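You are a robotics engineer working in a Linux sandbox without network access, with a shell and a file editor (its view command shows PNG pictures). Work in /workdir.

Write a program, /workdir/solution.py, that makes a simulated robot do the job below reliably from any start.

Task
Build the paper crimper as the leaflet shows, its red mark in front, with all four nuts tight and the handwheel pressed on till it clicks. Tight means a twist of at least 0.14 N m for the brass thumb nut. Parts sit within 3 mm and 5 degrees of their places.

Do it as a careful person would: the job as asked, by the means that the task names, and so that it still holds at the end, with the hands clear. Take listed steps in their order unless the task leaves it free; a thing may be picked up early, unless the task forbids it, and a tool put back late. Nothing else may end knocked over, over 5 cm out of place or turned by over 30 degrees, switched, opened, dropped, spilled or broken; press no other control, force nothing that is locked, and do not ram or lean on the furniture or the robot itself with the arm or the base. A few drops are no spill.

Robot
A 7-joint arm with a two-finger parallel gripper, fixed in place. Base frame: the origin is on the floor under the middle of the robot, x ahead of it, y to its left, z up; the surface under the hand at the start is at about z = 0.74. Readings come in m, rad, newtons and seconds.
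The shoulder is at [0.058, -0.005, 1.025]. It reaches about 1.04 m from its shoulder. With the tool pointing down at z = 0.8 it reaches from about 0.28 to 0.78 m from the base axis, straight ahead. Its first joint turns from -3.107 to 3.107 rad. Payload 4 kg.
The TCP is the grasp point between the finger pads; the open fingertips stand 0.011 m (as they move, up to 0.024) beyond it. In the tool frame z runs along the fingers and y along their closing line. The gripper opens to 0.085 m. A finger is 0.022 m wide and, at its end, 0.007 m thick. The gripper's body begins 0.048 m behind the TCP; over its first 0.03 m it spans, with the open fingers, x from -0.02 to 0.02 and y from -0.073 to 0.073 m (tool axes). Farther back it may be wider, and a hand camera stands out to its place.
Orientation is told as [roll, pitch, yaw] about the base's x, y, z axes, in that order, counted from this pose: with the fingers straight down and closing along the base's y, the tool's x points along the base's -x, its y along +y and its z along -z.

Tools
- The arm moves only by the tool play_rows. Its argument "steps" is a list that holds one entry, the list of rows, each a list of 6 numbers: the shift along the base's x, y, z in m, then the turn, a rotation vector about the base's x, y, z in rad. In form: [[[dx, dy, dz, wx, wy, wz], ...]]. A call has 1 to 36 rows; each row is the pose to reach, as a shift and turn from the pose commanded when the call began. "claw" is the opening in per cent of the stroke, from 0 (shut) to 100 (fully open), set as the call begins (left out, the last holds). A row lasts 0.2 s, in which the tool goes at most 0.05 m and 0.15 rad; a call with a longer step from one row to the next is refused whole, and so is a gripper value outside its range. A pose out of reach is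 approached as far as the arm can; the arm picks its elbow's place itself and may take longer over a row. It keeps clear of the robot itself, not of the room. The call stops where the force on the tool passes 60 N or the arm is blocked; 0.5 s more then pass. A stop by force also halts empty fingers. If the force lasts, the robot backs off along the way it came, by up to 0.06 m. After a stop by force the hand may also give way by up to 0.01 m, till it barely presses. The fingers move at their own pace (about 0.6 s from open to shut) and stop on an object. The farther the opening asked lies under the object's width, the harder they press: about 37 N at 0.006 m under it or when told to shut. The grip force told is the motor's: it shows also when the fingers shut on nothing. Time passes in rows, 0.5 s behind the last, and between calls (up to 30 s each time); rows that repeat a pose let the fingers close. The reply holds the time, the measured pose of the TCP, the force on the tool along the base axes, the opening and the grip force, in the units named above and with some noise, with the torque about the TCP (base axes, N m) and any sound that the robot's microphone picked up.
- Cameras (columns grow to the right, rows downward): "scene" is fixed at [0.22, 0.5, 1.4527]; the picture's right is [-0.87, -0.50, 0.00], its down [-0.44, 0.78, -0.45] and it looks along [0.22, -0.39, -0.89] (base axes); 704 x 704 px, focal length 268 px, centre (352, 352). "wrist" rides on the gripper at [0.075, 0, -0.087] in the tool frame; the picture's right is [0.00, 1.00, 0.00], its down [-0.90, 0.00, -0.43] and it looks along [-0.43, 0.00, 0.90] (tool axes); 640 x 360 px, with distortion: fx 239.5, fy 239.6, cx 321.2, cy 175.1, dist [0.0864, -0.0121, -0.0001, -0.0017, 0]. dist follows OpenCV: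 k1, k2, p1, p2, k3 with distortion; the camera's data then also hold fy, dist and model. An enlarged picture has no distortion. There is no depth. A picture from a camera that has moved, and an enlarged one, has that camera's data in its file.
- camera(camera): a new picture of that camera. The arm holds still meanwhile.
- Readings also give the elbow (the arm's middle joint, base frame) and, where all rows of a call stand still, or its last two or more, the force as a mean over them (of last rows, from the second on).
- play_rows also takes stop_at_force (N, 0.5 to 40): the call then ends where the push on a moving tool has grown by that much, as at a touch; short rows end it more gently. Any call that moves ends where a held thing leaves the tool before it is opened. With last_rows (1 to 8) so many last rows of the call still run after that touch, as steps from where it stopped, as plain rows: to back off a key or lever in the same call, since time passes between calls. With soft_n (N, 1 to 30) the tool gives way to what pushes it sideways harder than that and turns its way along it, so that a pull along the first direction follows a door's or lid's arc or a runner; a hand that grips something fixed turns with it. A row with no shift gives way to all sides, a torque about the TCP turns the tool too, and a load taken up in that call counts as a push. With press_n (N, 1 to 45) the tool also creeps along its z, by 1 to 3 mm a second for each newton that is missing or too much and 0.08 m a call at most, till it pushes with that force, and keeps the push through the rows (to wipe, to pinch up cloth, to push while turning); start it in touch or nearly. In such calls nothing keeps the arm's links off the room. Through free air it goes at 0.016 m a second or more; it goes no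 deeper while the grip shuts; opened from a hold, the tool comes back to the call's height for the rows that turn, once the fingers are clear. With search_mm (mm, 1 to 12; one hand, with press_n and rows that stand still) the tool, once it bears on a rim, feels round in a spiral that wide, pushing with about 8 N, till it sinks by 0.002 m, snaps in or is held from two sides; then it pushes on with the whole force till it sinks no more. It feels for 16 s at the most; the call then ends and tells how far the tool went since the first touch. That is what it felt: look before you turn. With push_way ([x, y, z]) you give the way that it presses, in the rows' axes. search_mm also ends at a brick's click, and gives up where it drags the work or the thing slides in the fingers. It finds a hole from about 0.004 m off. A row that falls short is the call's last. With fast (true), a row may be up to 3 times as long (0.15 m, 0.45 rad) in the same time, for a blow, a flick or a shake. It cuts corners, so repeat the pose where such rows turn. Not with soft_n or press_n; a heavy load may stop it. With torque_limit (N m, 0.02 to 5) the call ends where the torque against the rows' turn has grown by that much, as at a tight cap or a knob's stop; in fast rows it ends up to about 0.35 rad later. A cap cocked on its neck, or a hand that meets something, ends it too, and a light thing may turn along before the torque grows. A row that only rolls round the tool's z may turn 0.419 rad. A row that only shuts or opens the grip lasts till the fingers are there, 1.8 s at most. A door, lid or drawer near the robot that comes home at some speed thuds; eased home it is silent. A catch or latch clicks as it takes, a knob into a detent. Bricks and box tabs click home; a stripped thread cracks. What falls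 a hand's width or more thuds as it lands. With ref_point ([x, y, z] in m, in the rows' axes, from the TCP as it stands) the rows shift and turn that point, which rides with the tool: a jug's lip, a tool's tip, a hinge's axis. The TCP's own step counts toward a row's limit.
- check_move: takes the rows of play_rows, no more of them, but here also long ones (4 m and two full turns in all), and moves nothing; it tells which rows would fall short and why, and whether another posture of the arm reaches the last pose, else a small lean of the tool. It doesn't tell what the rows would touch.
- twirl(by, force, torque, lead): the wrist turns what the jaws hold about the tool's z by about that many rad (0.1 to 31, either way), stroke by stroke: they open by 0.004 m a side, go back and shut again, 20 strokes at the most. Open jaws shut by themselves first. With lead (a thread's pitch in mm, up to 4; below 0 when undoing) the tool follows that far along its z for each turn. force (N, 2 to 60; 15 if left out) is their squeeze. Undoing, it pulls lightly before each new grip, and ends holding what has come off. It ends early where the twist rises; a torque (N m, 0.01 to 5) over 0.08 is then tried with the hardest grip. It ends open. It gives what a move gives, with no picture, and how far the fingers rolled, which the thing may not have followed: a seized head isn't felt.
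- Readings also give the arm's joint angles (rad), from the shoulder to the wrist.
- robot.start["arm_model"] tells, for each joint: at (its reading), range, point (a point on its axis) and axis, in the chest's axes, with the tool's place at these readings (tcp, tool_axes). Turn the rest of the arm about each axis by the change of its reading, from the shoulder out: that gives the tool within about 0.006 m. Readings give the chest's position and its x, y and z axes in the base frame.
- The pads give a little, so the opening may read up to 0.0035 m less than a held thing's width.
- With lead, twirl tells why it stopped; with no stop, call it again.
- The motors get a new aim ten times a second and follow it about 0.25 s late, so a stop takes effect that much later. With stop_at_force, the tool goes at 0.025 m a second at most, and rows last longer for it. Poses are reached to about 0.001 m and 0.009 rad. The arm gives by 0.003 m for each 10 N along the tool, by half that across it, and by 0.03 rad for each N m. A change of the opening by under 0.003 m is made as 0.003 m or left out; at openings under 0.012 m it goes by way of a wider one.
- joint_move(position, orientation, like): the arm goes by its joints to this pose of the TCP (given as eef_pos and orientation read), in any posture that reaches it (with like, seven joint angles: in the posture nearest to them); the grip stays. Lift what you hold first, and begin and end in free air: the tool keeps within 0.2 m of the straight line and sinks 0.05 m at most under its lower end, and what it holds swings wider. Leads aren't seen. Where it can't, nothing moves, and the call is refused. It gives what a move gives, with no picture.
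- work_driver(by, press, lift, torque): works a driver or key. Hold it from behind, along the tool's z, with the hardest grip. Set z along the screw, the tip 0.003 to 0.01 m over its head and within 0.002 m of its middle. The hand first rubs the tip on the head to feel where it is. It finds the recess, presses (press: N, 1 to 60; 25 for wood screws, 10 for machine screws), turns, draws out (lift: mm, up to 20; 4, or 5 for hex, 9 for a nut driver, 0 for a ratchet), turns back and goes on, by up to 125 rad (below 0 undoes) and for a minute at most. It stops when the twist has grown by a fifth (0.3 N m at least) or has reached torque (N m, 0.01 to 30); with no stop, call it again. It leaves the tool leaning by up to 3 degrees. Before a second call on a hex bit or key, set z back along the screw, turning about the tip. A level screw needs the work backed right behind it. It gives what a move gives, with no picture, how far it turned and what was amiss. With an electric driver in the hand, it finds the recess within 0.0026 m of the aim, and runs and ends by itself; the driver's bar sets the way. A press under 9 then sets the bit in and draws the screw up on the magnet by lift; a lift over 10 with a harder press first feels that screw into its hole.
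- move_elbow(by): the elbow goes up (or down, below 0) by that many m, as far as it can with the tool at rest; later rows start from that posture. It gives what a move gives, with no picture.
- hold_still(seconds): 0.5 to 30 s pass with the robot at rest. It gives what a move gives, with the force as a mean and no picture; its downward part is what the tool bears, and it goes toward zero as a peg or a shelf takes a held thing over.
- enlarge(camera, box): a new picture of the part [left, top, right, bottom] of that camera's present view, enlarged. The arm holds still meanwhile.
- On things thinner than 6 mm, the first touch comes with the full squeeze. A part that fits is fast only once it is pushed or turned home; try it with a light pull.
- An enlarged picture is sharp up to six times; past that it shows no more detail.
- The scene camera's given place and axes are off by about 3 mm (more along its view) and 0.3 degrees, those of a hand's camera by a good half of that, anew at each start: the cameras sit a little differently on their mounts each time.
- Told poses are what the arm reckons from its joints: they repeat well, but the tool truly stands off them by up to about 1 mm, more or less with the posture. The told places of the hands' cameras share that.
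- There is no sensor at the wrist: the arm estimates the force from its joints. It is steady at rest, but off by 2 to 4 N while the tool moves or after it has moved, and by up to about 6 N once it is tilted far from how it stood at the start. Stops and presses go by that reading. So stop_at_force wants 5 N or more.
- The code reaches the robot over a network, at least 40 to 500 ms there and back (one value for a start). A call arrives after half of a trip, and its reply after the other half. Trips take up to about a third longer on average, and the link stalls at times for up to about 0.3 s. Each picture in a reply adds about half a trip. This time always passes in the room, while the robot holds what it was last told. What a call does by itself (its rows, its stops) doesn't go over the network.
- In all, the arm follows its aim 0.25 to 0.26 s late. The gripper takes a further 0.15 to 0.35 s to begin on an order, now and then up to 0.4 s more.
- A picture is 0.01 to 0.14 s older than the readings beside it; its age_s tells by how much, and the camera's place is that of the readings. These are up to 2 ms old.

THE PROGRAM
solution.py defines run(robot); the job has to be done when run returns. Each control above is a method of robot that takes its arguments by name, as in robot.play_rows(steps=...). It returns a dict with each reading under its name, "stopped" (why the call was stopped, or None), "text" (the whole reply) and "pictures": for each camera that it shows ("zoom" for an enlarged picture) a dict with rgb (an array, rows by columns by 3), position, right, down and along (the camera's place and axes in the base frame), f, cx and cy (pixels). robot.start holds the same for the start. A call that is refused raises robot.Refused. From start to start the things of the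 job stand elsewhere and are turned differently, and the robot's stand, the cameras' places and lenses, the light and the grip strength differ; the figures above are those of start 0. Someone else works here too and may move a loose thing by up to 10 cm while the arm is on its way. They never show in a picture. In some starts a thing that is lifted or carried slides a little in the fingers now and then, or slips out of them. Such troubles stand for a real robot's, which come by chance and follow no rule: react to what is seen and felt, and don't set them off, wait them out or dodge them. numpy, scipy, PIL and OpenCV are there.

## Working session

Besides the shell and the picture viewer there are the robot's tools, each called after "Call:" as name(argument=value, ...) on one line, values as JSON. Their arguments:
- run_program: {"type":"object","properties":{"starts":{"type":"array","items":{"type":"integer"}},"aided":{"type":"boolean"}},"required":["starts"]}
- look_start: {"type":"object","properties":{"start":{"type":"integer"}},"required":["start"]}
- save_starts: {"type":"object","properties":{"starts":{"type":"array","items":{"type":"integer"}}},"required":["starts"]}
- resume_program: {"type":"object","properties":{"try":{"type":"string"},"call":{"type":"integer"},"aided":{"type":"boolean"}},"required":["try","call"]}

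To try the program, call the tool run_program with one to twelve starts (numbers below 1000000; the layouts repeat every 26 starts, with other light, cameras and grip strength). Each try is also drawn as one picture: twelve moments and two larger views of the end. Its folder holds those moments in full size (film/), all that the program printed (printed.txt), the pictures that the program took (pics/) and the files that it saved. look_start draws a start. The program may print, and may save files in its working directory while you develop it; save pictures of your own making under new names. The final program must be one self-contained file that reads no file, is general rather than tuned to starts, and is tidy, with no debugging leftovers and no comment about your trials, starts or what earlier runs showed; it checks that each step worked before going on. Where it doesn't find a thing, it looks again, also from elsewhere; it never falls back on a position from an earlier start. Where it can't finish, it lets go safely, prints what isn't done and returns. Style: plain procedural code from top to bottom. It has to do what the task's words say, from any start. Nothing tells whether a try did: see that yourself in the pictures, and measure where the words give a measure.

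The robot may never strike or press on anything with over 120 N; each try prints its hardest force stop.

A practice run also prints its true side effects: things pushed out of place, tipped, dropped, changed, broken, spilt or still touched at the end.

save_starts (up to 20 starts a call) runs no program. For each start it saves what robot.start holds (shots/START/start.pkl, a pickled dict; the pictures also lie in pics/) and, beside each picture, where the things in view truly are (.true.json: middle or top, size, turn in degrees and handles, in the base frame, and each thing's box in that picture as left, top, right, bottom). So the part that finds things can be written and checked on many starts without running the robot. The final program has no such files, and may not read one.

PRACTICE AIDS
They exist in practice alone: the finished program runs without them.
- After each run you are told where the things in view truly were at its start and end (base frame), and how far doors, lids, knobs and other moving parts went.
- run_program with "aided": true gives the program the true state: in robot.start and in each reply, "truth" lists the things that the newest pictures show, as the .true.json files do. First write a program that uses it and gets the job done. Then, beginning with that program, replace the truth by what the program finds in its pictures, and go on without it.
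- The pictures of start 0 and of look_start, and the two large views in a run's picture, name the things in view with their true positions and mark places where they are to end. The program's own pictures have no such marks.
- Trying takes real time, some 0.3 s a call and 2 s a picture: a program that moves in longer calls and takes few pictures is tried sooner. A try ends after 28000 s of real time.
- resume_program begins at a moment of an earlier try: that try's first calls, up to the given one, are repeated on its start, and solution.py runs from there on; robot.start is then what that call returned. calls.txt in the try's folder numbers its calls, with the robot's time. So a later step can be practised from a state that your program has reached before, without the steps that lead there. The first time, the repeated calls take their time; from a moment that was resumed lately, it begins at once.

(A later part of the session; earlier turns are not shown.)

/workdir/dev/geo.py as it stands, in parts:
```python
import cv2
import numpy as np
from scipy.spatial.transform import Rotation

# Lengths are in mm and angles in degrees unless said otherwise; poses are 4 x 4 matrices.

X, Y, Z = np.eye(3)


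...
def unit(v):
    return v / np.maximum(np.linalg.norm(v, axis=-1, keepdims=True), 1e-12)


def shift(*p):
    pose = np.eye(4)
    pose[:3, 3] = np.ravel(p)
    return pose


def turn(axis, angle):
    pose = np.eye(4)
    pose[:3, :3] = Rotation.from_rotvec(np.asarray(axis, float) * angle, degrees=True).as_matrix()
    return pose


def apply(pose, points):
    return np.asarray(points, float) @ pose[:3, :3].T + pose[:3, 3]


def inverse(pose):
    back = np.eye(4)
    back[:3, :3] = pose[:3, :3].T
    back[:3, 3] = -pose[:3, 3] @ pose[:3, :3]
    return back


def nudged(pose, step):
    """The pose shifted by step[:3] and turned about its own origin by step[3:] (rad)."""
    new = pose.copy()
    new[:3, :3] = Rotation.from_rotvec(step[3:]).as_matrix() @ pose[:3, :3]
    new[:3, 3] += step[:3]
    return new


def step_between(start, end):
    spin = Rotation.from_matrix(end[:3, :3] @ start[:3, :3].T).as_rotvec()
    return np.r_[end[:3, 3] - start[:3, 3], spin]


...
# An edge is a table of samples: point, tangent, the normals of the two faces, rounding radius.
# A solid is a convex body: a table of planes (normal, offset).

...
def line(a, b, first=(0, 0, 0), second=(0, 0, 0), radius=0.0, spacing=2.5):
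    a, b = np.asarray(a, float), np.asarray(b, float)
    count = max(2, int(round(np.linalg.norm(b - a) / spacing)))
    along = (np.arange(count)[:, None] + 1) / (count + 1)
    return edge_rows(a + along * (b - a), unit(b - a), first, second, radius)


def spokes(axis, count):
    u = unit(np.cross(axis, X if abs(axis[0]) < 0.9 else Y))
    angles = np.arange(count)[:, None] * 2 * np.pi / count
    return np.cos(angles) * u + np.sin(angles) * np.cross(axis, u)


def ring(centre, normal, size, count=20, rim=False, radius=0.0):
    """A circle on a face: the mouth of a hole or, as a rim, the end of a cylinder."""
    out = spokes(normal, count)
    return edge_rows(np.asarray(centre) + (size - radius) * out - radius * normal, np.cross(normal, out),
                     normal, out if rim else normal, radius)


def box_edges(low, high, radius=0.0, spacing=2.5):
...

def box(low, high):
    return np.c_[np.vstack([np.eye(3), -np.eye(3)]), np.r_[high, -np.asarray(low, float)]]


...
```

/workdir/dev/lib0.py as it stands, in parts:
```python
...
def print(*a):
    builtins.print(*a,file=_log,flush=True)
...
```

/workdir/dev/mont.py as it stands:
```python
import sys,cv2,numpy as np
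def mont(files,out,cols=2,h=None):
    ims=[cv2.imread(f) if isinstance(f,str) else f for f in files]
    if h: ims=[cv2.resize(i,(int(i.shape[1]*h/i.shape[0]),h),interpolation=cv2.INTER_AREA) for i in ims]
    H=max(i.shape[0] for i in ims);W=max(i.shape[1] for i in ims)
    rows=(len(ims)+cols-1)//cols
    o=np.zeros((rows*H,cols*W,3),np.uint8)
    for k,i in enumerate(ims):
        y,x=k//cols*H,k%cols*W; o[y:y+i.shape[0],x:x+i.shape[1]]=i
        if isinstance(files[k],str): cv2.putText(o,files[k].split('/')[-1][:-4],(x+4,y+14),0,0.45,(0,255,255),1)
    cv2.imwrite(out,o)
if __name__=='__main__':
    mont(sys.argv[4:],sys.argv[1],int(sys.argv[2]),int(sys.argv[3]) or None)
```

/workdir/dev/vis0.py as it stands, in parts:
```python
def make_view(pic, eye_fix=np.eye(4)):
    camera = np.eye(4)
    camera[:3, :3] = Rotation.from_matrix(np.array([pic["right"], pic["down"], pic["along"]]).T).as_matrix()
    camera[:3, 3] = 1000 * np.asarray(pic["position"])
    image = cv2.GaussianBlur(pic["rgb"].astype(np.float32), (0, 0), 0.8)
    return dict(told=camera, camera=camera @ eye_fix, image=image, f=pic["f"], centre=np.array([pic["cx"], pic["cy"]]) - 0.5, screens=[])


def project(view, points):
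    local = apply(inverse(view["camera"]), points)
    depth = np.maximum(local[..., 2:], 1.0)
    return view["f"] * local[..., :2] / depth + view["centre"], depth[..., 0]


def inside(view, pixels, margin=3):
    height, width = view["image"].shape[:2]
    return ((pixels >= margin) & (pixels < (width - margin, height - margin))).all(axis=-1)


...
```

View /tmp/a.png

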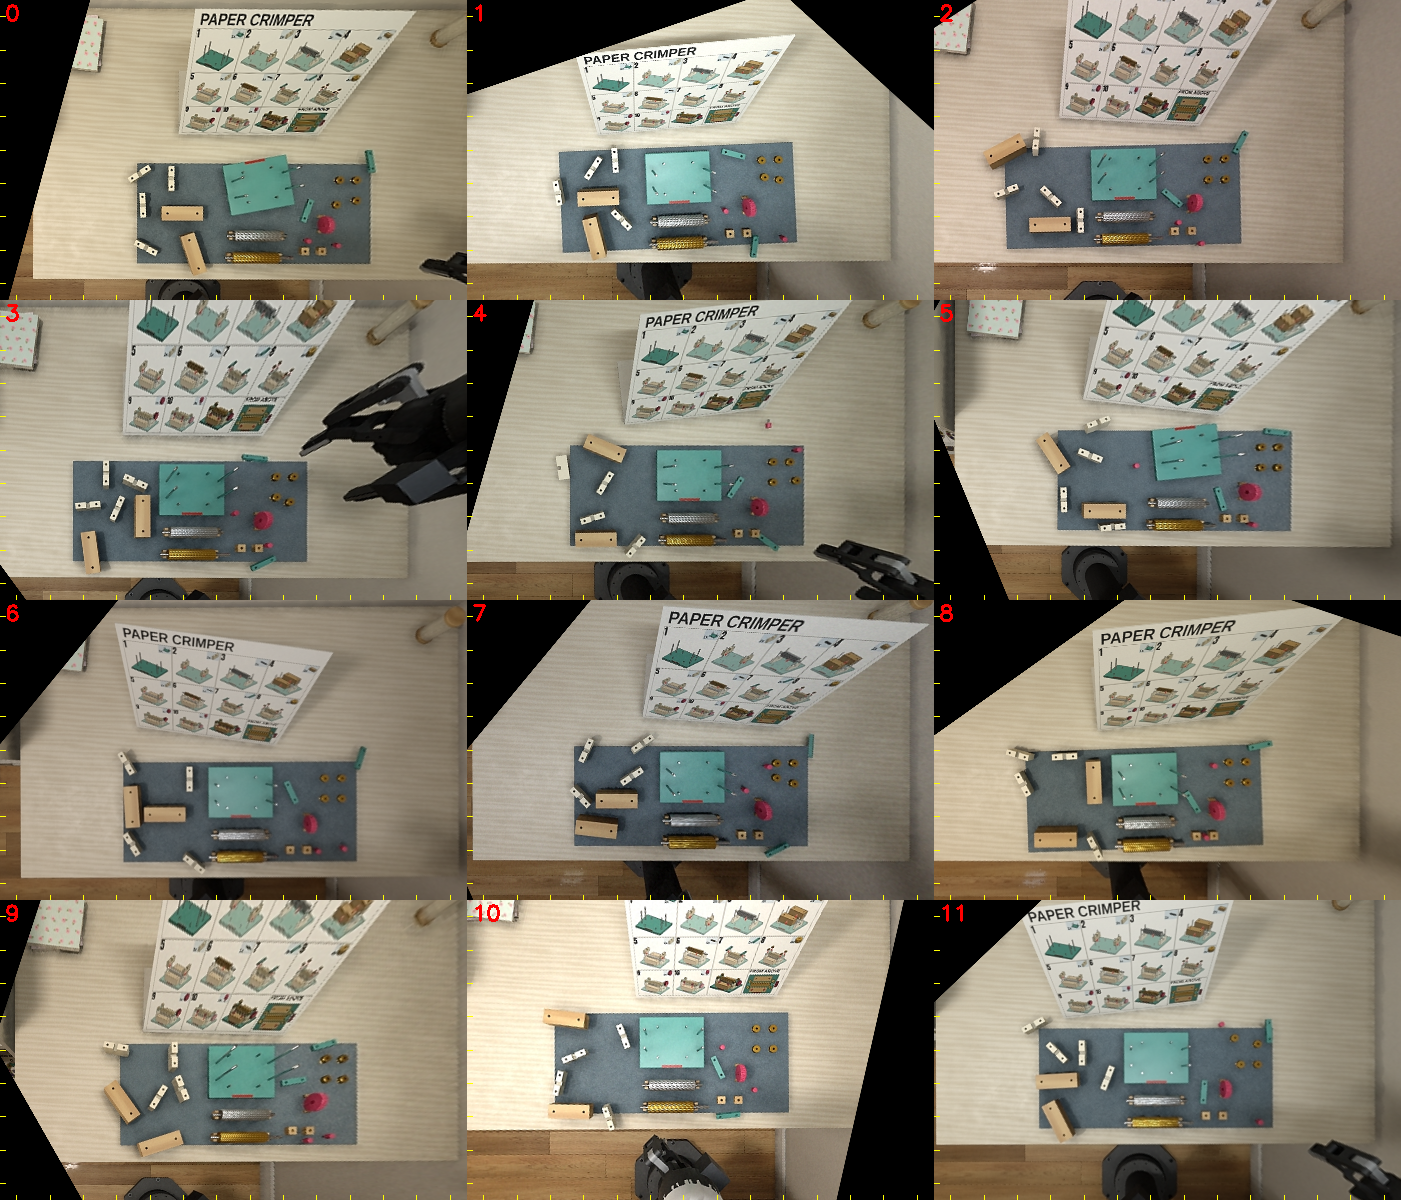

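```bash
cd /workdir; cat > /tmp/c.py <<'E'
import sys; sys.path.insert(0,'dev')
import pickle,json,collections
exec(open('dev/geo.py').read()); exec(open('dev/vis0.py').read())
from scipy.optimize import least_squares
st=pickle.load(open('shots/0/start.pkl','rb')); print(st.keys())
P=np.array(st['arm_model']['point'])*1000; print(np.linalg.norm(P[3]-P[1]),np.linalg.norm(P[5]-P[3]),np.linalg.norm(P[5]-P[1]),np.linalg.norm(np.array(st['arm_model']['tcp'])*1000-P[5]))
j=json.load(open('runs/002_start0/pics/001_zoom.json')); j['rgb']=cv2.imread('runs/002_start0/pics/001_zoom.png')[:,:,::-1]; v=make_view(j)
U=np.array([[89,684],[204,19],[569,163],[600,611]])
def corners(p):
    T=shift(p[0],p[1],743)@turn(Z,p[2])@turn(X,p[3]); W,H=p[4],p[5]
    return T,apply(T,[[-W/2,H,0],[W/2,H,0],[W/2,0,0],[-W/2,0,0]])
r=least_squares(lambda p:(project(v,corners(p)[1])[0]-U).ravel(),[600,500,-45,50,420,330]); print(r.x,r.fun.round(1))
T=corners(r.x)[0]
a,b=np.meshgrid(np.arange(-220,220,.5),np.arange(380,-10,-.5))
im=cv2.remap(j['rgb'],project(v,apply(T,np.stack([a,b,0*a],-1)))[0].astype(np.float32),None,cv2.INTER_LINEAR)
g=im.mean(2); print('rows',[(round(380-i/2,1)) for i in range(2,len(g)-2) if np.percentile(g[i,60:820],75)<np.percentile(g[i-2:i+3,60:820],75,axis=1).min()+1e-6 and np.percentile(g[i,60:820],75)<np.median(g)*0.85])
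print('cols',[(round(-220+i/2,1)) for i in range(2,g.shape[1]-2) if np.percentile(g[200:720,i],75)<np.percentile(g[200:720,i-2:i+3],75,axis=0).min()+1e-6 and np.percentile(g[200:720,i],75)<np.median(g)*0.85])
S=collections.defaultdict(list)
for s in range(13):
    st=pickle.load(open(f'shots/{s}/start.pkl','rb'))
    for cam in('scene','wrist'):
        pic=st['pictures'][cam]; v=make_view(pic)
        for t in json.load(open(f'shots/{s}/pics/000_{cam}.true.json'))['things']:
            c=np.array(t['centre'])*1000; n=t['name']
            pts={n:c*[1,1,0]+[0,0,t['foot_top_z'][1]*1000-3]}
            if n=='crimper base':
                pts={n:c*[1,1,0]+[0,0,762],'mat':apply(shift(c[0],c[1],748)@turn(Z,-45),[[130,-70,0]])[0],'table':apply(shift(c[0],c[1],740)@turn(Z,-45),[[-470,-60,0]])[0]}
            if 'block' in n: pts={n:pts[n]+apply(turn(Z,t['yaw']),[0,14,2])}
            for n,p in pts.items():
                l=apply(inverse(v['camera']),p)
                u=cv2.projectPoints(l[None],np.zeros(3),np.zeros(3),np.array([[v['f'],0,v['centre'][0]],[0,v['f'],v['centre'][1]],[0,0,1]]),np.array(pic.get('dist',np.zeros(5)),float))[0].ravel()
                if inside(v,u) and (cam=='scene' or u[1]<210):
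                    px=pic['rgb'][int(round(u[1])),int(round(u[0]))]
                    S[n,cam].append(cv2.cvtColor(px[None,None].astype(np.float32)/255,cv2.COLOR_RGB2HSV)[0,0])
for k in sorted(S):
    a=np.array(S[k]); print(k,len(a),'H',np.percentile(a[:,0],[5,25,50,75,95]).round(),'S',np.percentile(a[:,1],[5,25,50,75,95]).round(2),'V',np.percentile(a[:,2],[5,50,95]).round(2))
E
python3 /tmp/c.py
```

```text
dict_keys(['stopped', 'text', 'clock', 'eef_pos', 'orientation', 'ft_force', 'moment', 'gripper_width', 'grasp_force', 'joint angles', 'elbow', 'chest position', 'chest axes', 'pictures', 'arm_model'])
420.75448898377783 314.44711797057386 571.6846071043019 309.50016155084637
[593.56131783 461.42642582 -45.77211394  59.95815525 419.0996582
 301.07472448] [-0.5  0.3  0.8  0.  -1.   0.2  0.6 -0.6]
rows [374.5, 303.5]
cols [210.5]
('bearing block', 'scene') 52 H [35. 41. 44. 48. 60.] S [0.02 0.1  0.13 0.17 0.2 ] V [0.82 0.92 1.  ]
('bearing block', 'wrist') 12 H [35. 38. 46. 49. 57.] S [0.1  0.12 0.13 0.15 0.19] V [0.88 0.95 1.  ]
('bearing cap', 'scene') 26 H [ 96. 165. 169. 171. 173.] S [0.22 0.35 0.38 0.41 0.43] V [0.39 0.52 0.69]
('bearing cap', 'wrist') 11 H [158. 163. 169. 171. 175.] S [0.36 0.38 0.4  0.41 0.44] V [0.43 0.56 0.67]
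('brass thumb nut', 'scene') 39 H [ 0. 37. 39. 40. 41.] S [0.56 0.65 0.75 0.86 1.  ] V [0.05 0.42 0.52]
('brass thumb nut', 'wrist') 9 H [22. 39. 39. 42. 44.] S [0.75 0.78 0.87 1.   1.  ] V [0.18 0.41 0.49]
('crimper base', 'scene') 13 H [159. 165. 172. 173. 174.] S [0.28 0.31 0.37 0.39 0.42] V [0.56 0.6  0.84]
('crimper base', 'wrist') 9 H [160. 163. 171. 172. 174.] S [0.34 0.36 0.36 0.4  0.41] V [0.58 0.63 0.68]
('feed table', 'scene') 26 H [31. 35. 36. 38. 39.] S [0.34 0.36 0.37 0.41 0.44] V [0.7  0.78 0.92]
('feed table', 'wrist') 6 H [ 33.  35.  37.  40. 156.] S [0.26 0.38 0.39 0.4  0.43] V [0.58 0.81 0.87]
('gold fluted roller', 'scene') 13 H [38. 40. 40. 42. 44.] S [0.65 0.78 0.82 0.91 0.97] V [0.34 0.47 0.75]
('gold fluted roller', 'wrist') 7 H [40. 43. 44. 46. 48.] S [0.44 0.57 0.67 0.69 0.78] V [0.54 0.64 0.9 ]
('mat', 'scene') 13 H [168. 175. 191. 203. 263.] S [0.09 0.14 0.18 0.2  0.47] V [0.31 0.37 0.62]
('mat', 'wrist') 9 H [166. 180. 198. 202. 294.] S [0.08 0.16 0.18 0.25 0.45] V [0.33 0.41 0.61]
('paper guide peg', 'scene') 26 H [342. 346. 347. 349. 353.] S [0.37 0.51 0.54 0.57 0.62] V [0.45 0.66 0.87]
('paper guide peg', 'wrist') 16 H [344. 345. 347. 350. 352.] S [0.52 0.56 0.61 0.62 0.64] V [0.65 0.73 0.83]
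('silver fluted roller', 'scene') 13 H [  0.  47. 105. 180. 240.] S [0.   0.01 0.03 0.05 0.1 ] V [0.34 0.69 1.  ]
('silver fluted roller', 'wrist') 10 H [  4.  24.  52. 132. 184.] S [0.01 0.02 0.04 0.04 0.09] V [0.57 0.69 0.88]
('table', 'scene') 13 H [34. 40. 41. 42. 51.] S [0.11 0.14 0.15 0.2  0.23] V [0.73 0.81 0.94]
('table', 'wrist') 2 H [35. 37. 40. 43. 46.] S [0.16 0.16 0.16 0.16 0.16] V [0.84 0.86 0.88]
```

```bash
mkdir -p /workdir/src; cd /workdir; python3 - <<'E'
s=open('dev/geo.py').read()
s=s.replace('''import cv2
import numpy as np
from scipy.spatial.transform import Rotation

# Lengths are in mm and angles in degrees unless said otherwise; poses are 4 x 4 matrices.
''','''"""Builds the paper crimper in the order of its leaflet.

Things are found by fitting their edges to pictures. Each part is looked at from close by, picked
up, measured in the hand together with the base, put on, and checked in a further picture.
Lengths are in mm and angles in degrees unless said otherwise; poses are 4 x 4 matrices.
"""
import itertools

import cv2
import numpy as np
from scipy.ndimage import maximum_filter
from scipy.spatial import ConvexHull
from scipy.spatial.transform import Rotation
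''').replace("X, Y, Z = np.eye(3)","X, Y, Z = np.eye(3)\nSAME = np.eye(4)")
s=s[:s.index("def box(low, high):")]
s=s.replace("# A solid is a convex body: a table of planes (normal, offset).","# A solid is a convex body, given by its corners and by its planes (normal, offset).")
s+='''def hull(corners):
    corners = np.asarray(corners, float)
    return corners, np.unique(ConvexHull(corners).equations.round(6), axis=0)


def box(low, high):
    return hull(list(itertools.product(*zip(low, high))))


def rod(radius, bottom, top, foot=(0, 0, 0)):
    return hull(np.vstack([foot + radius * spokes(Z, 16) + height * Z for height in (bottom, top)]))


def placed(solids, pose):
    moved = []
    for corners, planes in solids:
        normals = planes[:, :3] @ pose[:3, :3].T
        moved.append((apply(pose, corners), np.c_[normals, planes[:, 3] - normals @ pose[:3, 3]]))
    return moved


def corners_of(solids):
    return np.vstack([corners for corners, _ in solids])


def distances(points, solids, limit=30.0):
    """How far each point is from the nearest solid, up to the limit; below 0 inside one."""
    nearest = np.full(len(points), limit)
    for corners, planes in solids:
        near = ((points > corners.min(axis=0) - limit) & (points < corners.max(axis=0) + limit)).all(axis=1)
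        if near.any():
            nearest[near] = np.minimum(nearest[near], (points[near] @ planes[:, :3].T + planes[:, 3]).max(axis=1))
    return nearest


def hidden(points, eye, solids, grow):
    """Which points the solids, grown by that much, hide from the eye."""
    blocked = np.zeros(len(points), bool)
    for _, planes in solids:
        outside = points @ planes[:, :3].T + planes[:, 3] - grow
        rate = (eye - points) @ planes[:, :3].T
        rate = np.where(np.abs(rate) < 1e-9, 1e-9, rate)
        cut = -outside / rate
        enter = np.where(rate < 0, cut, 0).max(axis=1)
        leave = np.where(rate > 0, cut, 1).min(axis=1)
        blocked |= np.maximum(enter, 0) < np.minimum(leave, 1)
    return blocked


def outline(shape, eye):
    """Points and tangents of the edges that an eye, given in the shape's frame, sees."""
    point, tangent, first, second, radius = np.hsplit(shape["edges"], [3, 6, 9, 12])
    sight = unit(eye - point)
    facing = np.maximum((first * sight).sum(1), (second * sight).sum(1)) > 0.08
    sharp = radius[:, 0] == 0
    points, tangents = [point[sharp & facing]], [tangent[sharp & facing]]
    for sign in (-1, 1):
        side = sign * unit(np.cross(tangent, sight))
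        grazed = ~sharp & ((side * first).sum(1) >= 0) & ((side * second).sum(1) >= 0)
        points.append((point + radius * side)[grazed])
        tangents.append(tangent[grazed])
    points, tangents = np.vstack(points), np.vstack(tangents)
    seen = ~hidden(points, eye, shape["solids"], -0.7)
    seen &= np.abs((unit(eye - points) * tangents).sum(1)) < 0.97
    return points[seen], tangents[seen]
'''
open('src/a_geo.py','w').write(s)
E
cat > src/b_kit.py <<'E'


# ---------------------------------------------------------------- the kit
# A part's frame lies in its middle, with z along its holes or its axis. The base's frame lies in
# the middle of the plate's top, with x to the right when the red mark is in front.

TABLE_HEIGHT = 740
MAT = np.array([700, 300, 8])
PLATE = np.array([190, 150, 14])
STUDS = [np.array([x, y, 0]) for x in (-75, 75) for y in (-24, 24)]
PINS = [np.array([x, y, 0]) for x in (-42, 42) for y in (-44, 44)]
STUD_TOP, PIN_TOP, SHAFT_END = 86, 11.5, 112

# Colours as log(red / green) and log(blue / green).
TINTS = {"mat": (-0.15, 0.05), "teal": (-0.46, -0.08), "cream": (0.04, -0.12), "wood": (0.19, -0.36),
         "brass": (0.3, -0.95), "red": (0.8, 0.15), "steel": (0.02, -0.02)}


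def bar_shape(half, holes=(), hole_size=0.0, spacing=2.5):
    half = np.array(half, float)
    mouths = [ring((x, 0, side * half[2]), side * Z, hole_size) for x in holes for side in (-1, 1)]
    return dict(edges=np.vstack([box_edges(-half, half, spacing=spacing)] + mouths), solids=[box(-half, half)])


def block_shape():
    edges = bar_shape((35, 8, 16), (-24, 24), 3.5)["edges"]
    edges = [edges[(np.abs(edges[:, 0]) > 6.5) | (edges[:, 2] < 15)]]
    for s in (-1, 1):
        edges.append(line((5.5 * s, -8, 16), (5.5 * s, 8, 16), Z, -s * X))
        edges.append(line((-5.5, 8 * s, 5.5), (5.5, 8 * s, 5.5), Z, s * Y))
        edges += [line((5.5 * s, 8 * t, 16), (5.5 * s, 8 * t, 5.5), t * Y, -s * X) for t in (-1, 1)]
    solids = [box((-35, -8, -16), (35, 8, 5.5)), box((-35, -8, -16), (-5.5, 8, 16)), box((5.5, -8, -16), (35, 8, 16))]
    return dict(edges=np.vstack(edges), solids=solids)


def roller_shape(shaft_end):
    edges = [line(-62 * Z, 62 * Z, radius=15.5)]
    for s, end in ((-1, 88), (1, shaft_end)):
        edges += [ring(66 * s * Z, s * Z, 14.8, 48, rim=True), ring(end * s * Z, s * Z, 5, 24, rim=True, radius=1),
                  line(67 * s * Z, (end - 1) * s * Z, radius=5)]
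    return dict(edges=np.vstack(edges), solids=[rod(15.5, -66, 66), rod(5, -88, shaft_end)])


def nut_shape():
    edges = [line(-4.5 * Z, 4.5 * Z, radius=11, spacing=1.5)]
    for s in (-1, 1):
        edges += [ring(5.5 * s * Z, s * Z, 11, 48, rim=True, radius=1), ring(5.5 * s * Z, s * Z, 3.2, 24)]
    return dict(edges=np.vstack(edges), solids=[rod(10.8, -5.3, 5.3)])


def wheel_shape():
    edges = [ring(-7 * Z, -Z, 24.3, 60, rim=True), ring(-7 * Z, -Z, 5.25, 30), ring(7 * Z, Z, 24.9, 60, rim=True),
             line(-7 * Z, 7 * Z, radius=24.9, spacing=1.5), ring(10 * Z, Z, 22, 40, rim=True)]
    return dict(edges=np.vstack(edges), solids=[rod(25, -7, 7), rod(22, 7, 10)])


def peg_shape():
    edges = [ring(7 * s * Z, s * Z, 7, 40, rim=True, radius=1.2) for s in (-1, 1)]
    edges += [line(-6 * Z, 6 * Z, radius=7, spacing=1.5), line(-18 * Z, -8 * Z, radius=3)]
    return dict(edges=np.vstack(edges), solids=[rod(6.9, -6.8, 6.8), rod(3, -19, -6.8)])


def base_shape():
    low, high = -PLATE * (0.5, 0.5, 1), PLATE * (0.5, 0.5, 0)
    mark = box_edges((-30, -73.5, -1), (30, -66.5, 0), spacing=3)
    edges = [box_edges(low + (0.8, 0.8, 0), high - (0.8, 0.8, 0), 1.0, 5), mark[mark[:, 2] == 0]]
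    solids = [box(low + (0.8, 0.8, 0), high - (0.8, 0.8, 0))]
    for feet, top in ((STUDS, STUD_TOP - 0.3), (PINS, PIN_TOP)):
        for foot in feet:
            edges += [line(foot + 2 * Z, foot + (top - 2) * Z, radius=3, spacing=3), ring(foot + top * Z, Z, 1.85, 10)]
            solids.append(rod(3, 0, top - 0.5, foot))
    return dict(edges=np.vstack(edges), solids=solids)


def leaflet_shape():
    """The board that leans back behind the mat; its frame lies in the middle of its foot."""
    foot, top = np.array([0, 0, 3.0]), np.array([0, 150, 263.0])
    face = unit(np.cross(X, top - foot))
    edges = [line(end - 210 * X, end + 210 * X, face, face, spacing=8) for end in (foot, top)]
    edges += [line(foot + x * X, top + x * X, face, face, spacing=8) for x in (-210, 210)]
    corners = [end + x * X for end in (foot, top, 150 * Y) for x in (-210, 210)]
    return dict(edges=np.vstack(edges), solids=[hull(corners)])


ON_SIDE, ON_END, OVERTURNED = turn(X, 90), turn(Y, 90), turn(X, 180)

# rests: the ways in which a thing can lie; period: the turn after which it then looks the same.
SHAPES = {
    "mat": dict(bar_shape(MAT / 2, spacing=12), tint="mat", rests=[(SAME, 180)]),
    "base": dict(base_shape(), tint="teal", rests=[(SAME, 360)]),
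    "leaflet": leaflet_shape(),
    "gold roller": dict(roller_shape(SHAFT_END), tint="brass", count=1, rests=[(ON_END, 360)]),
    "silver roller": dict(roller_shape(88), tint="steel", count=1, rests=[(ON_END, 180)]),
    "feed table": dict(bar_shape((58, 20, 20.5), (-42, 42), 3.35), tint="wood", count=2,
                       rests=[(SAME, 180), (ON_SIDE, 180)]),
    "handwheel": dict(wheel_shape(), tint="red", count=1, rests=[(ON_END, 360), (SAME, 1), (OVERTURNED, 1)]),
    "bearing block": dict(block_shape(), tint="cream", count=4,
                          rests=[(SAME, 180), (ON_SIDE, 360), (OVERTURNED, 180), (ON_END, 360)]),
    "bearing cap": dict(bar_shape((35, 8, 4), (-24, 24), 3.5), tint="teal", count=2,
                        rests=[(SAME, 180), (ON_SIDE, 180)]),
    "thumb nut": dict(nut_shape(), tint="brass", count=4, rests=[(SAME, 1), (ON_END, 180)]),
    "guide peg": dict(peg_shape(), tint="red", count=2, rests=[(SAME, 1), (ON_END, 360), (OVERTURNED, 1)]),
    "peg stand": dict(bar_shape((10, 10, 8), (0,), 3.4), tint="wood", count=2, rests=[(SAME, 90)]),
}


def solids_of(kind, pose):
    return placed(SHAPES[kind]["solids"], pose)


def resting(kind, pose, height):
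    """The pose raised or lowered till the thing's lowest point is at that height."""
    return shift((height - corners_of(solids_of(kind, pose))[:, 2].min()) * Z) @ pose
E
cat > src/c_vision.py <<'E'


# ---------------------------------------------------------------- pictures

def camera_pose(picture):
    pose = shift(1000 * np.asarray(picture["position"]))
    axes = np.transpose([picture["right"], picture["down"], picture["along"]])
    pose[:3, :3] = Rotation.from_matrix(axes).as_matrix()
    return pose


def make_view(picture, correction=SAME, screens=()):
    """A picture without distortion; screens are solids that may hide things in it."""
    image = cv2.GaussianBlur(np.asarray(picture["rgb"], np.float32), (0, 0), 0.8)
    return dict(image=image, told=camera_pose(picture), camera=camera_pose(picture) @ correction, f=picture["f"],
                centre=np.array([picture["cx"], picture["cy"]]) - 0.5, screens=list(screens), cast=np.zeros(2))


def project(view, points):
    local = apply(inverse(view["camera"]), points)
    depth = np.maximum(local[..., 2:], 1.0)
    return view["f"] * local[..., :2] / depth + view["centre"], depth[..., 0]


def inside(view, pixels, margin=3):
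    height, width = view["image"].shape[:2]
    return ((pixels >= margin) & (pixels < (width - margin, height - margin))).all(axis=-1)


def sample(image, pixels):
    return cv2.remap(image, pixels.astype(np.float32), None, cv2.INTER_LINEAR, borderMode=cv2.BORDER_REPLICATE)


def tint_of(colours):
    return np.log((colours[..., ::2] + 6) / (colours[..., 1:2] + 6))


def likeness(colours, cast, name):
    """From 0 to 1: how much nearer the colours are to the named tint than to any other."""
    tint = tint_of(colours) - cast
    away = {other: np.linalg.norm(tint - value, axis=-1) for other, value in TINTS.items()}
    alike = {name} | ({"cream", "steel"} if name in ("cream", "steel") else set())
    lead = np.min([away[n] for n in away if n not in alike], axis=0) - np.min([away[n] for n in alike], axis=0)
    return np.clip(0.5 + lead / 0.16, 0, 1)


def colour_match(view, kind, pose):
    """The share of the thing's silhouette that has its colour."""
    mask = np.zeros(view["image"].shape[:2], np.uint8)
    corners = solids_of(kind, pose)[0][0]
    cv2.fillConvexPoly(mask, cv2.convexHull(np.round(project(view, corners)[0]).astype(np.int32)), 1)
    if not mask.any():
        return 0.0
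    return float(likeness(view["image"][mask > 0], view["cast"], SHAPES[kind]["tint"]).mean())


def match_edges(view, shape, pose, reach, screens=()):
    """Pairs the edge samples in sight with the picture's edges within about `reach`.

    Gives the samples, the directions in which they are off, by how much, and their weights.
    """
    eye = view["camera"][:3, 3]
    points, tangents = outline(shape, apply(inverse(pose), eye))
    points, tangents = apply(pose, points), tangents @ pose[:3, :3].T
    pixels, depth = project(view, points)
    keep = inside(view, pixels) & ~hidden(points, eye, view["screens"] + list(screens), 0.7)
    if keep.sum() < 4:
        return np.zeros((0, 3)), np.zeros((0, 3)), np.zeros(0), np.zeros(0)
    points, tangents, pixels, scale = points[keep], tangents[keep], pixels[keep], view["f"] / depth[keep]
    along = unit(project(view, points + 0.1 * tangents)[0] - pixels)
    across = along[:, ::-1] * (-1, 1)
    spread = max(1.5, reach * np.median(scale))
    offsets = np.arange(-np.ceil(2 * spread) - 2, np.ceil(2 * spread) + 3)
    profile = np.mean([sample(view["image"], (pixels + slide * along)[:, None] + offsets[:, None] * across[:, None])
                       for slide in (-2, 0, 2)], axis=0)
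    slope = np.linalg.norm(profile[:, 2:] - profile[:, :-2], axis=2)
    left, middle, right = slope[:, :-2], slope[:, 1:-1], slope[:, 2:]
    contrast = (middle / (np.linalg.norm(profile[:, 2:-2], axis=2) + 40)) ** 2
    strength = np.where((middle > left) & (middle >= right), contrast / (contrast + 0.05 ** 2), 0)
    where = offsets[2:-2] + np.clip(0.5 * (left - right) / np.minimum(left - 2 * middle + right, -1e-6), -1, 1)
    best = np.arange(len(points)), np.argmax(strength * np.exp(-0.5 * (where / spread) ** 2), axis=1)
    gap, strength = where[best], strength[best]
    ways = np.c_[across, -(across * (pixels - view["centre"])).sum(1) / view["f"]] @ view["camera"][:3, :3].T
    return points, ways, gap / scale, strength / (1 + (gap / (0.6 * spread)) ** 2) ** 2


def edge_noise(view, pose, reach):
    return 0.8 * max(reach, 1.5 * project(view, pose[:3, 3])[1] / view["f"])


REACHES = (4, 3, 2, 1.5, 1, 0.7, 0.5, 0.35, 0.35)


def fit(views, shape, guess, slack, axes=SAME, screens=(), start=None, reaches=REACHES):
    """The pose near the guess at which the shape's edges match best, and how well (0 to 1).

    slack tells how far off the guess may be, along and about the three axes.
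    """
    basis = np.kron(np.eye(2), axes[:3, :3])
    prior = basis @ np.diag(np.r_[slack[:3], np.radians(slack[3:])] ** -2.0) @ basis.T
    pose = guess if start is None else start
    for reach in reaches:
        matrix, pull, weights = prior.copy(), prior @ step_between(pose, guess), []
        for view in views:
            points, ways, gaps, weight = match_edges(view, shape, pose, reach, screens)
            rows = np.c_[ways, np.cross(points - pose[:3, 3], ways)]
            trust = weight / edge_noise(view, pose, reach) ** 2
            matrix += rows.T @ (rows * trust[:, None])
            pull += rows.T @ (trust * gaps)
            weights.append(weight)
        pose = nudged(pose, np.linalg.solve(matrix, pull))
    weights = np.concatenate(weights)
    return pose, float(weights.sum() / max(len(weights), 30))


def fit_widely(views, shape, guess, slack, axes=SAME, screens=(), tries=24, enough=0.75, reaches=REACHES):
    """Like fit, but tried from further places within the slack till the match is good."""
    random = np.random.default_rng(0)
    basis = np.kron(np.eye(2), axes[:3, :3])
    best = fit(views, shape, guess, slack, axes, screens, reaches=reaches)
    for _ in range(tries):
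        if best[1] >= enough:
            break
        step = basis @ (random.normal(size=6) * np.r_[slack[:3], np.radians(slack[3:])])
        start = nudged(best[0], 0.5 * step) if random.random() < 0.5 else nudged(guess, step)
        best = max(best, fit(views, shape, guess, slack, axes, screens, start, reaches), key=lambda found: found[1])
    return best


def top_view(view, plane, extent, pitch):
    """The picture laid on a level plane, within the extent: the image, and its first pixel's pose."""
    height, width = view["image"].shape[:2]
    camera = inverse(plane) @ view["camera"]
    rays = np.c_[([(0, 0), (width, 0), (0, height), (width, height)] - view["centre"]) / view["f"], np.ones(4)]
    rays = rays @ camera[:3, :3].T
    reached = camera[:2, 3] + rays[:, :2] * camera[2, 3] / np.maximum(-rays[:, 2:], 0.01)
    low, high = np.clip([reached.min(axis=0), reached.max(axis=0)], -np.asarray(extent), extent)
    x, y = np.meshgrid(np.arange(low[0], high[0] + pitch, pitch), np.arange(low[1], high[1] + pitch, pitch))
    pixels = project(view, apply(plane, np.dstack([x, y, 0 * x])))[0]
    return sample(view["image"], pixels), inside(view, pixels), plane @ shift(*low, 0)


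def edge_field(image):
    """Edge directions as doubled-angle vectors, of length near 1 on any clear edge."""
    smooth = cv2.GaussianBlur(image, (0, 0), 1.0)
    dx, dy = (cv2.Sobel(smooth, -1, *order) / 4 for order in ((1, 0), (0, 1)))
    xx, xy, yy = (dx * dx).sum(2), (dx * dy).sum(2), (dy * dy).sum(2)
    floor = (0.035 * (np.linalg.norm(smooth, axis=2) + 40)) ** 2
    return (yy - xx) / (xx + yy + floor), -2 * xy / (xx + yy + floor)


def sightings(view, kind, rest, period, ground, extent, pitch=1.0, most=6):
    """Poses at which the top outline and the colour of a thing lying on the ground show best."""
    shape, lying = SHAPES[kind], resting(kind, rest, 0)
    points, tangents = outline(shape, apply(inverse(lying), 1e5 * Z))
    points, tangents = apply(lying, points), tangents @ lying[:3, :3].T
    level = np.percentile(points[:, 2], 60 if kind != "base" else 10)
    points, tangents = (values[np.abs(points[:, 2] - level) < 4] for values in (points, tangents))
    image, valid, origin = top_view(view, ground @ shift(level * Z), extent, pitch)
    colour = likeness(image, view["cast"], shape["tint"]) * valid
    layers = [(layer * valid).astype(np.float32) for layer in (*edge_field(image), colour)]
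    size = int(np.linalg.norm(points[:, :2], axis=1).max() / pitch) + 2
    angles = np.linspace(0, period, int(np.ceil(period / min(15, 140 / size))), endpoint=False)
    best, best_angle = np.zeros(valid.shape, np.float32), np.zeros(valid.shape)
    for angle in angles:
        x, y = np.round(apply(turn(Z, angle), points)[:, :2] / pitch + size).astype(int).T
        double = 2 * (np.arctan2(tangents[:, 1], tangents[:, 0]) + np.radians(angle))
        kernels = np.zeros((3, 2 * size + 1, 2 * size + 1), np.float32)
        np.add.at(kernels[0], (y, x), np.cos(double) / len(x))
        np.add.at(kernels[1], (y, x), np.sin(double) / len(x))
        body = apply(turn(Z, angle) @ lying, shape["solids"][0][0])[:, :2] / pitch + size
        cv2.fillConvexPoly(kernels[2], cv2.convexHull(np.round(body).astype(np.int32)), 1)
        kernels[2] /= kernels[2].sum()
        cosine, sine, coloured = (cv2.filter2D(layer, -1, kernel, borderType=cv2.BORDER_CONSTANT)
                                  for layer, kernel in zip(layers, kernels))
        score = (cosine + sine + 0.1) * coloured
        best_angle[score > best] = angle
        best = np.maximum(best, score)
    rows, columns = np.nonzero((best == maximum_filter(best, max(9, size // 2))) & (best > 0.25))
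    order = np.argsort(-best[rows, columns])[:most]
    return [origin @ shift(pitch * columns[i], pitch * rows[i], -level) @ turn(Z, best_angle[rows[i], columns[i]]) @ lying
            for i in order]
E
cat > dev/dv.py <<'E'
import sys,glob,pickle,json,time; sys.path.insert(0,'/workdir/dev')
from mont import mont
for _f in sorted(glob.glob('/workdir/src/*.py')): exec(compile(open(_f).read(),_f,'exec'))
np.set_printoptions(precision=2,suppress=True,linewidth=170)
def canvas(view,gain=1.15): return np.clip(view['image'][:,:,::-1]*gain,0,255).astype(np.uint8).copy()
def draw(view,shape,pose,im=None,screens=(),label=None):
    if im is None: im=canvas(view)
    pts,n,gap,w=match_edges(view,shape,pose,0.35,screens)
    for u,ww in zip(project(view,pts)[0],w):
        cv2.circle(im,(int(u[0]*16),int(u[1]*16)),12,(0,255,0) if ww>0.3 else (0,0,255),-1,cv2.LINE_AA,4)
    if label: cv2.putText(im,label,tuple(int(x) for x in project(view,pose[:3,3])[0]),0,.4,(0,255,255),1)
    return im
def ps(P): return f"{P[:3,3].round(1)} rpy {Rotation.from_matrix(P[:3,:3]).as_euler('xyz',degrees=True).round(1)}"
E
cat > /tmp/t1.py <<'E'
exec(open('dev/dv.py').read())
out=[]
for s in range(13):
    t=time.time()
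    st=pickle.load(open(f'shots/{s}/start.pkl','rb')); v=make_view(st['pictures']['scene'])
    c=[]
    for g in sightings(v,'mat',SAME,180,shift(0,0,740),(1200,1200),8,3):
        P,q=fit([v],SHAPES['mat'],g,(20,20,2,.2,.2,5),reaches=(12,8,6,4,3,2,2)); c.append((q*colour_match(v,'mat',P),q,P))
    c.sort(key=lambda x:-x[0]); M=c[0][2]
    if M[:2,1]@M[:2,3]<0: M=M@turn(Z,180)
    L,q=fit_widely([v],SHAPES['leaflet'],M@shift(0,210,-4),(40,30,1,.2,.2,6),M,tries=60,enough=.6,reaches=(20,14,10,6,4,3,2))
    print(s,[(round(a,2),round(b,2)) for a,b,_ in c],ps(M),'leaf',round(q,2),ps(inverse(M)@L),round(time.time()-t,1))
    im=draw(v,SHAPES['mat'],M); out.append(draw(v,SHAPES['leaflet'],L,im))
mont(out[:4],'/tmp/a.png',2)
E
python3 /tmp/t1.py
```

```text
0 [(0.39, 0.87)] [438.5 283.2 741.5] rpy [ -0.    0.1 -45.2] leaf 0.7 [-15.8 237.2  -2.4] rpy [-0.1 -0.1 -0.5] 1.3
1 [(0.55, 0.84)] [382.7 410.7 743.9] rpy [ -0.1   0.1 -42.5] leaf 0.38 [-13.7 150.   -4. ] rpy [ 0. -0.  0.] 2.2
2 [(0.49, 0.89)] [336.7 458.8 744.6] rpy [  0.   -0.  -43.6] leaf 0.81 [ 25.2 222.1  -1.9] rpy [-0.  -0.1 -4.9] 1.3
3 [(0.55, 0.9)] [307.2 423.6 742.3] rpy [ -0.    0.  -45.2] leaf 0.84 [  8.3 228.8  -1.9] rpy [ 0.1 -0.2 -0.4] 1.1
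4 [(0.5, 0.79)] [404.4 393.9 743.2] rpy [ -0.    0.1 -44.9] leaf 0.62 [ 23.3 236.5  -2.8] rpy [-0.1 -0.1  6.1] 1.9
5 [(0.46, 0.72)] [479.6 382.3 741.8] rpy [  0.    0.  -45.2] leaf 0.52 [ 46.6 208.9  -3.2] rpy [-0.   0.  -6.2] 1.8
6 [(0.47, 0.81)] [412.9 316.5 741. ] rpy [  0.    0.  -44.8] leaf 0.35 [ 10.8 149.9  -3.9] rpy [-0.  -0.   0.1] 2.1
7 [(0.49, 0.81)] [412.9 384.1 741.2] rpy [  0.1  -0.  -45. ] leaf 0.45 [ 57.2 191.5  -3.6] rpy [-0.1 -0.  -3.9] 2.2
8 [(0.33, 0.85)] [379.  410.  744.1] rpy [ -0.    0.  -43.1] leaf 0.35 [-50.2 149.7  -4. ] rpy [-0.  -0.   0.1] 2.1
9 [(0.37, 0.79)] [442.1 358.8 747. ] rpy [  0.   -0.1 -44.9] leaf 0.42 [-52.  192.6  -4.8] rpy [0.  0.1 0.1] 1.8
10 [(0.57, 0.84)] [441.8 494.9 742.1] rpy [ -0.    0.  -44.7] leaf 0.58 [104.4 198.4  -2.9] rpy [-0.1 -0.  -0.1] 1.9
11 [(0.58, 0.91)] [446.1 426.3 741.6] rpy [  0.    0.  -44.8] leaf 0.36 [-51.3 247.1  -4.1] rpy [0.  0.  6.3] 2.0Traceback (most recent call last):
  File "/tmp/t1.py", line 9, in <module>
    c.sort(key=lambda x:-x[0]); M=c[0][2]
                                  ~^^^
IndexError: list index out of range
```

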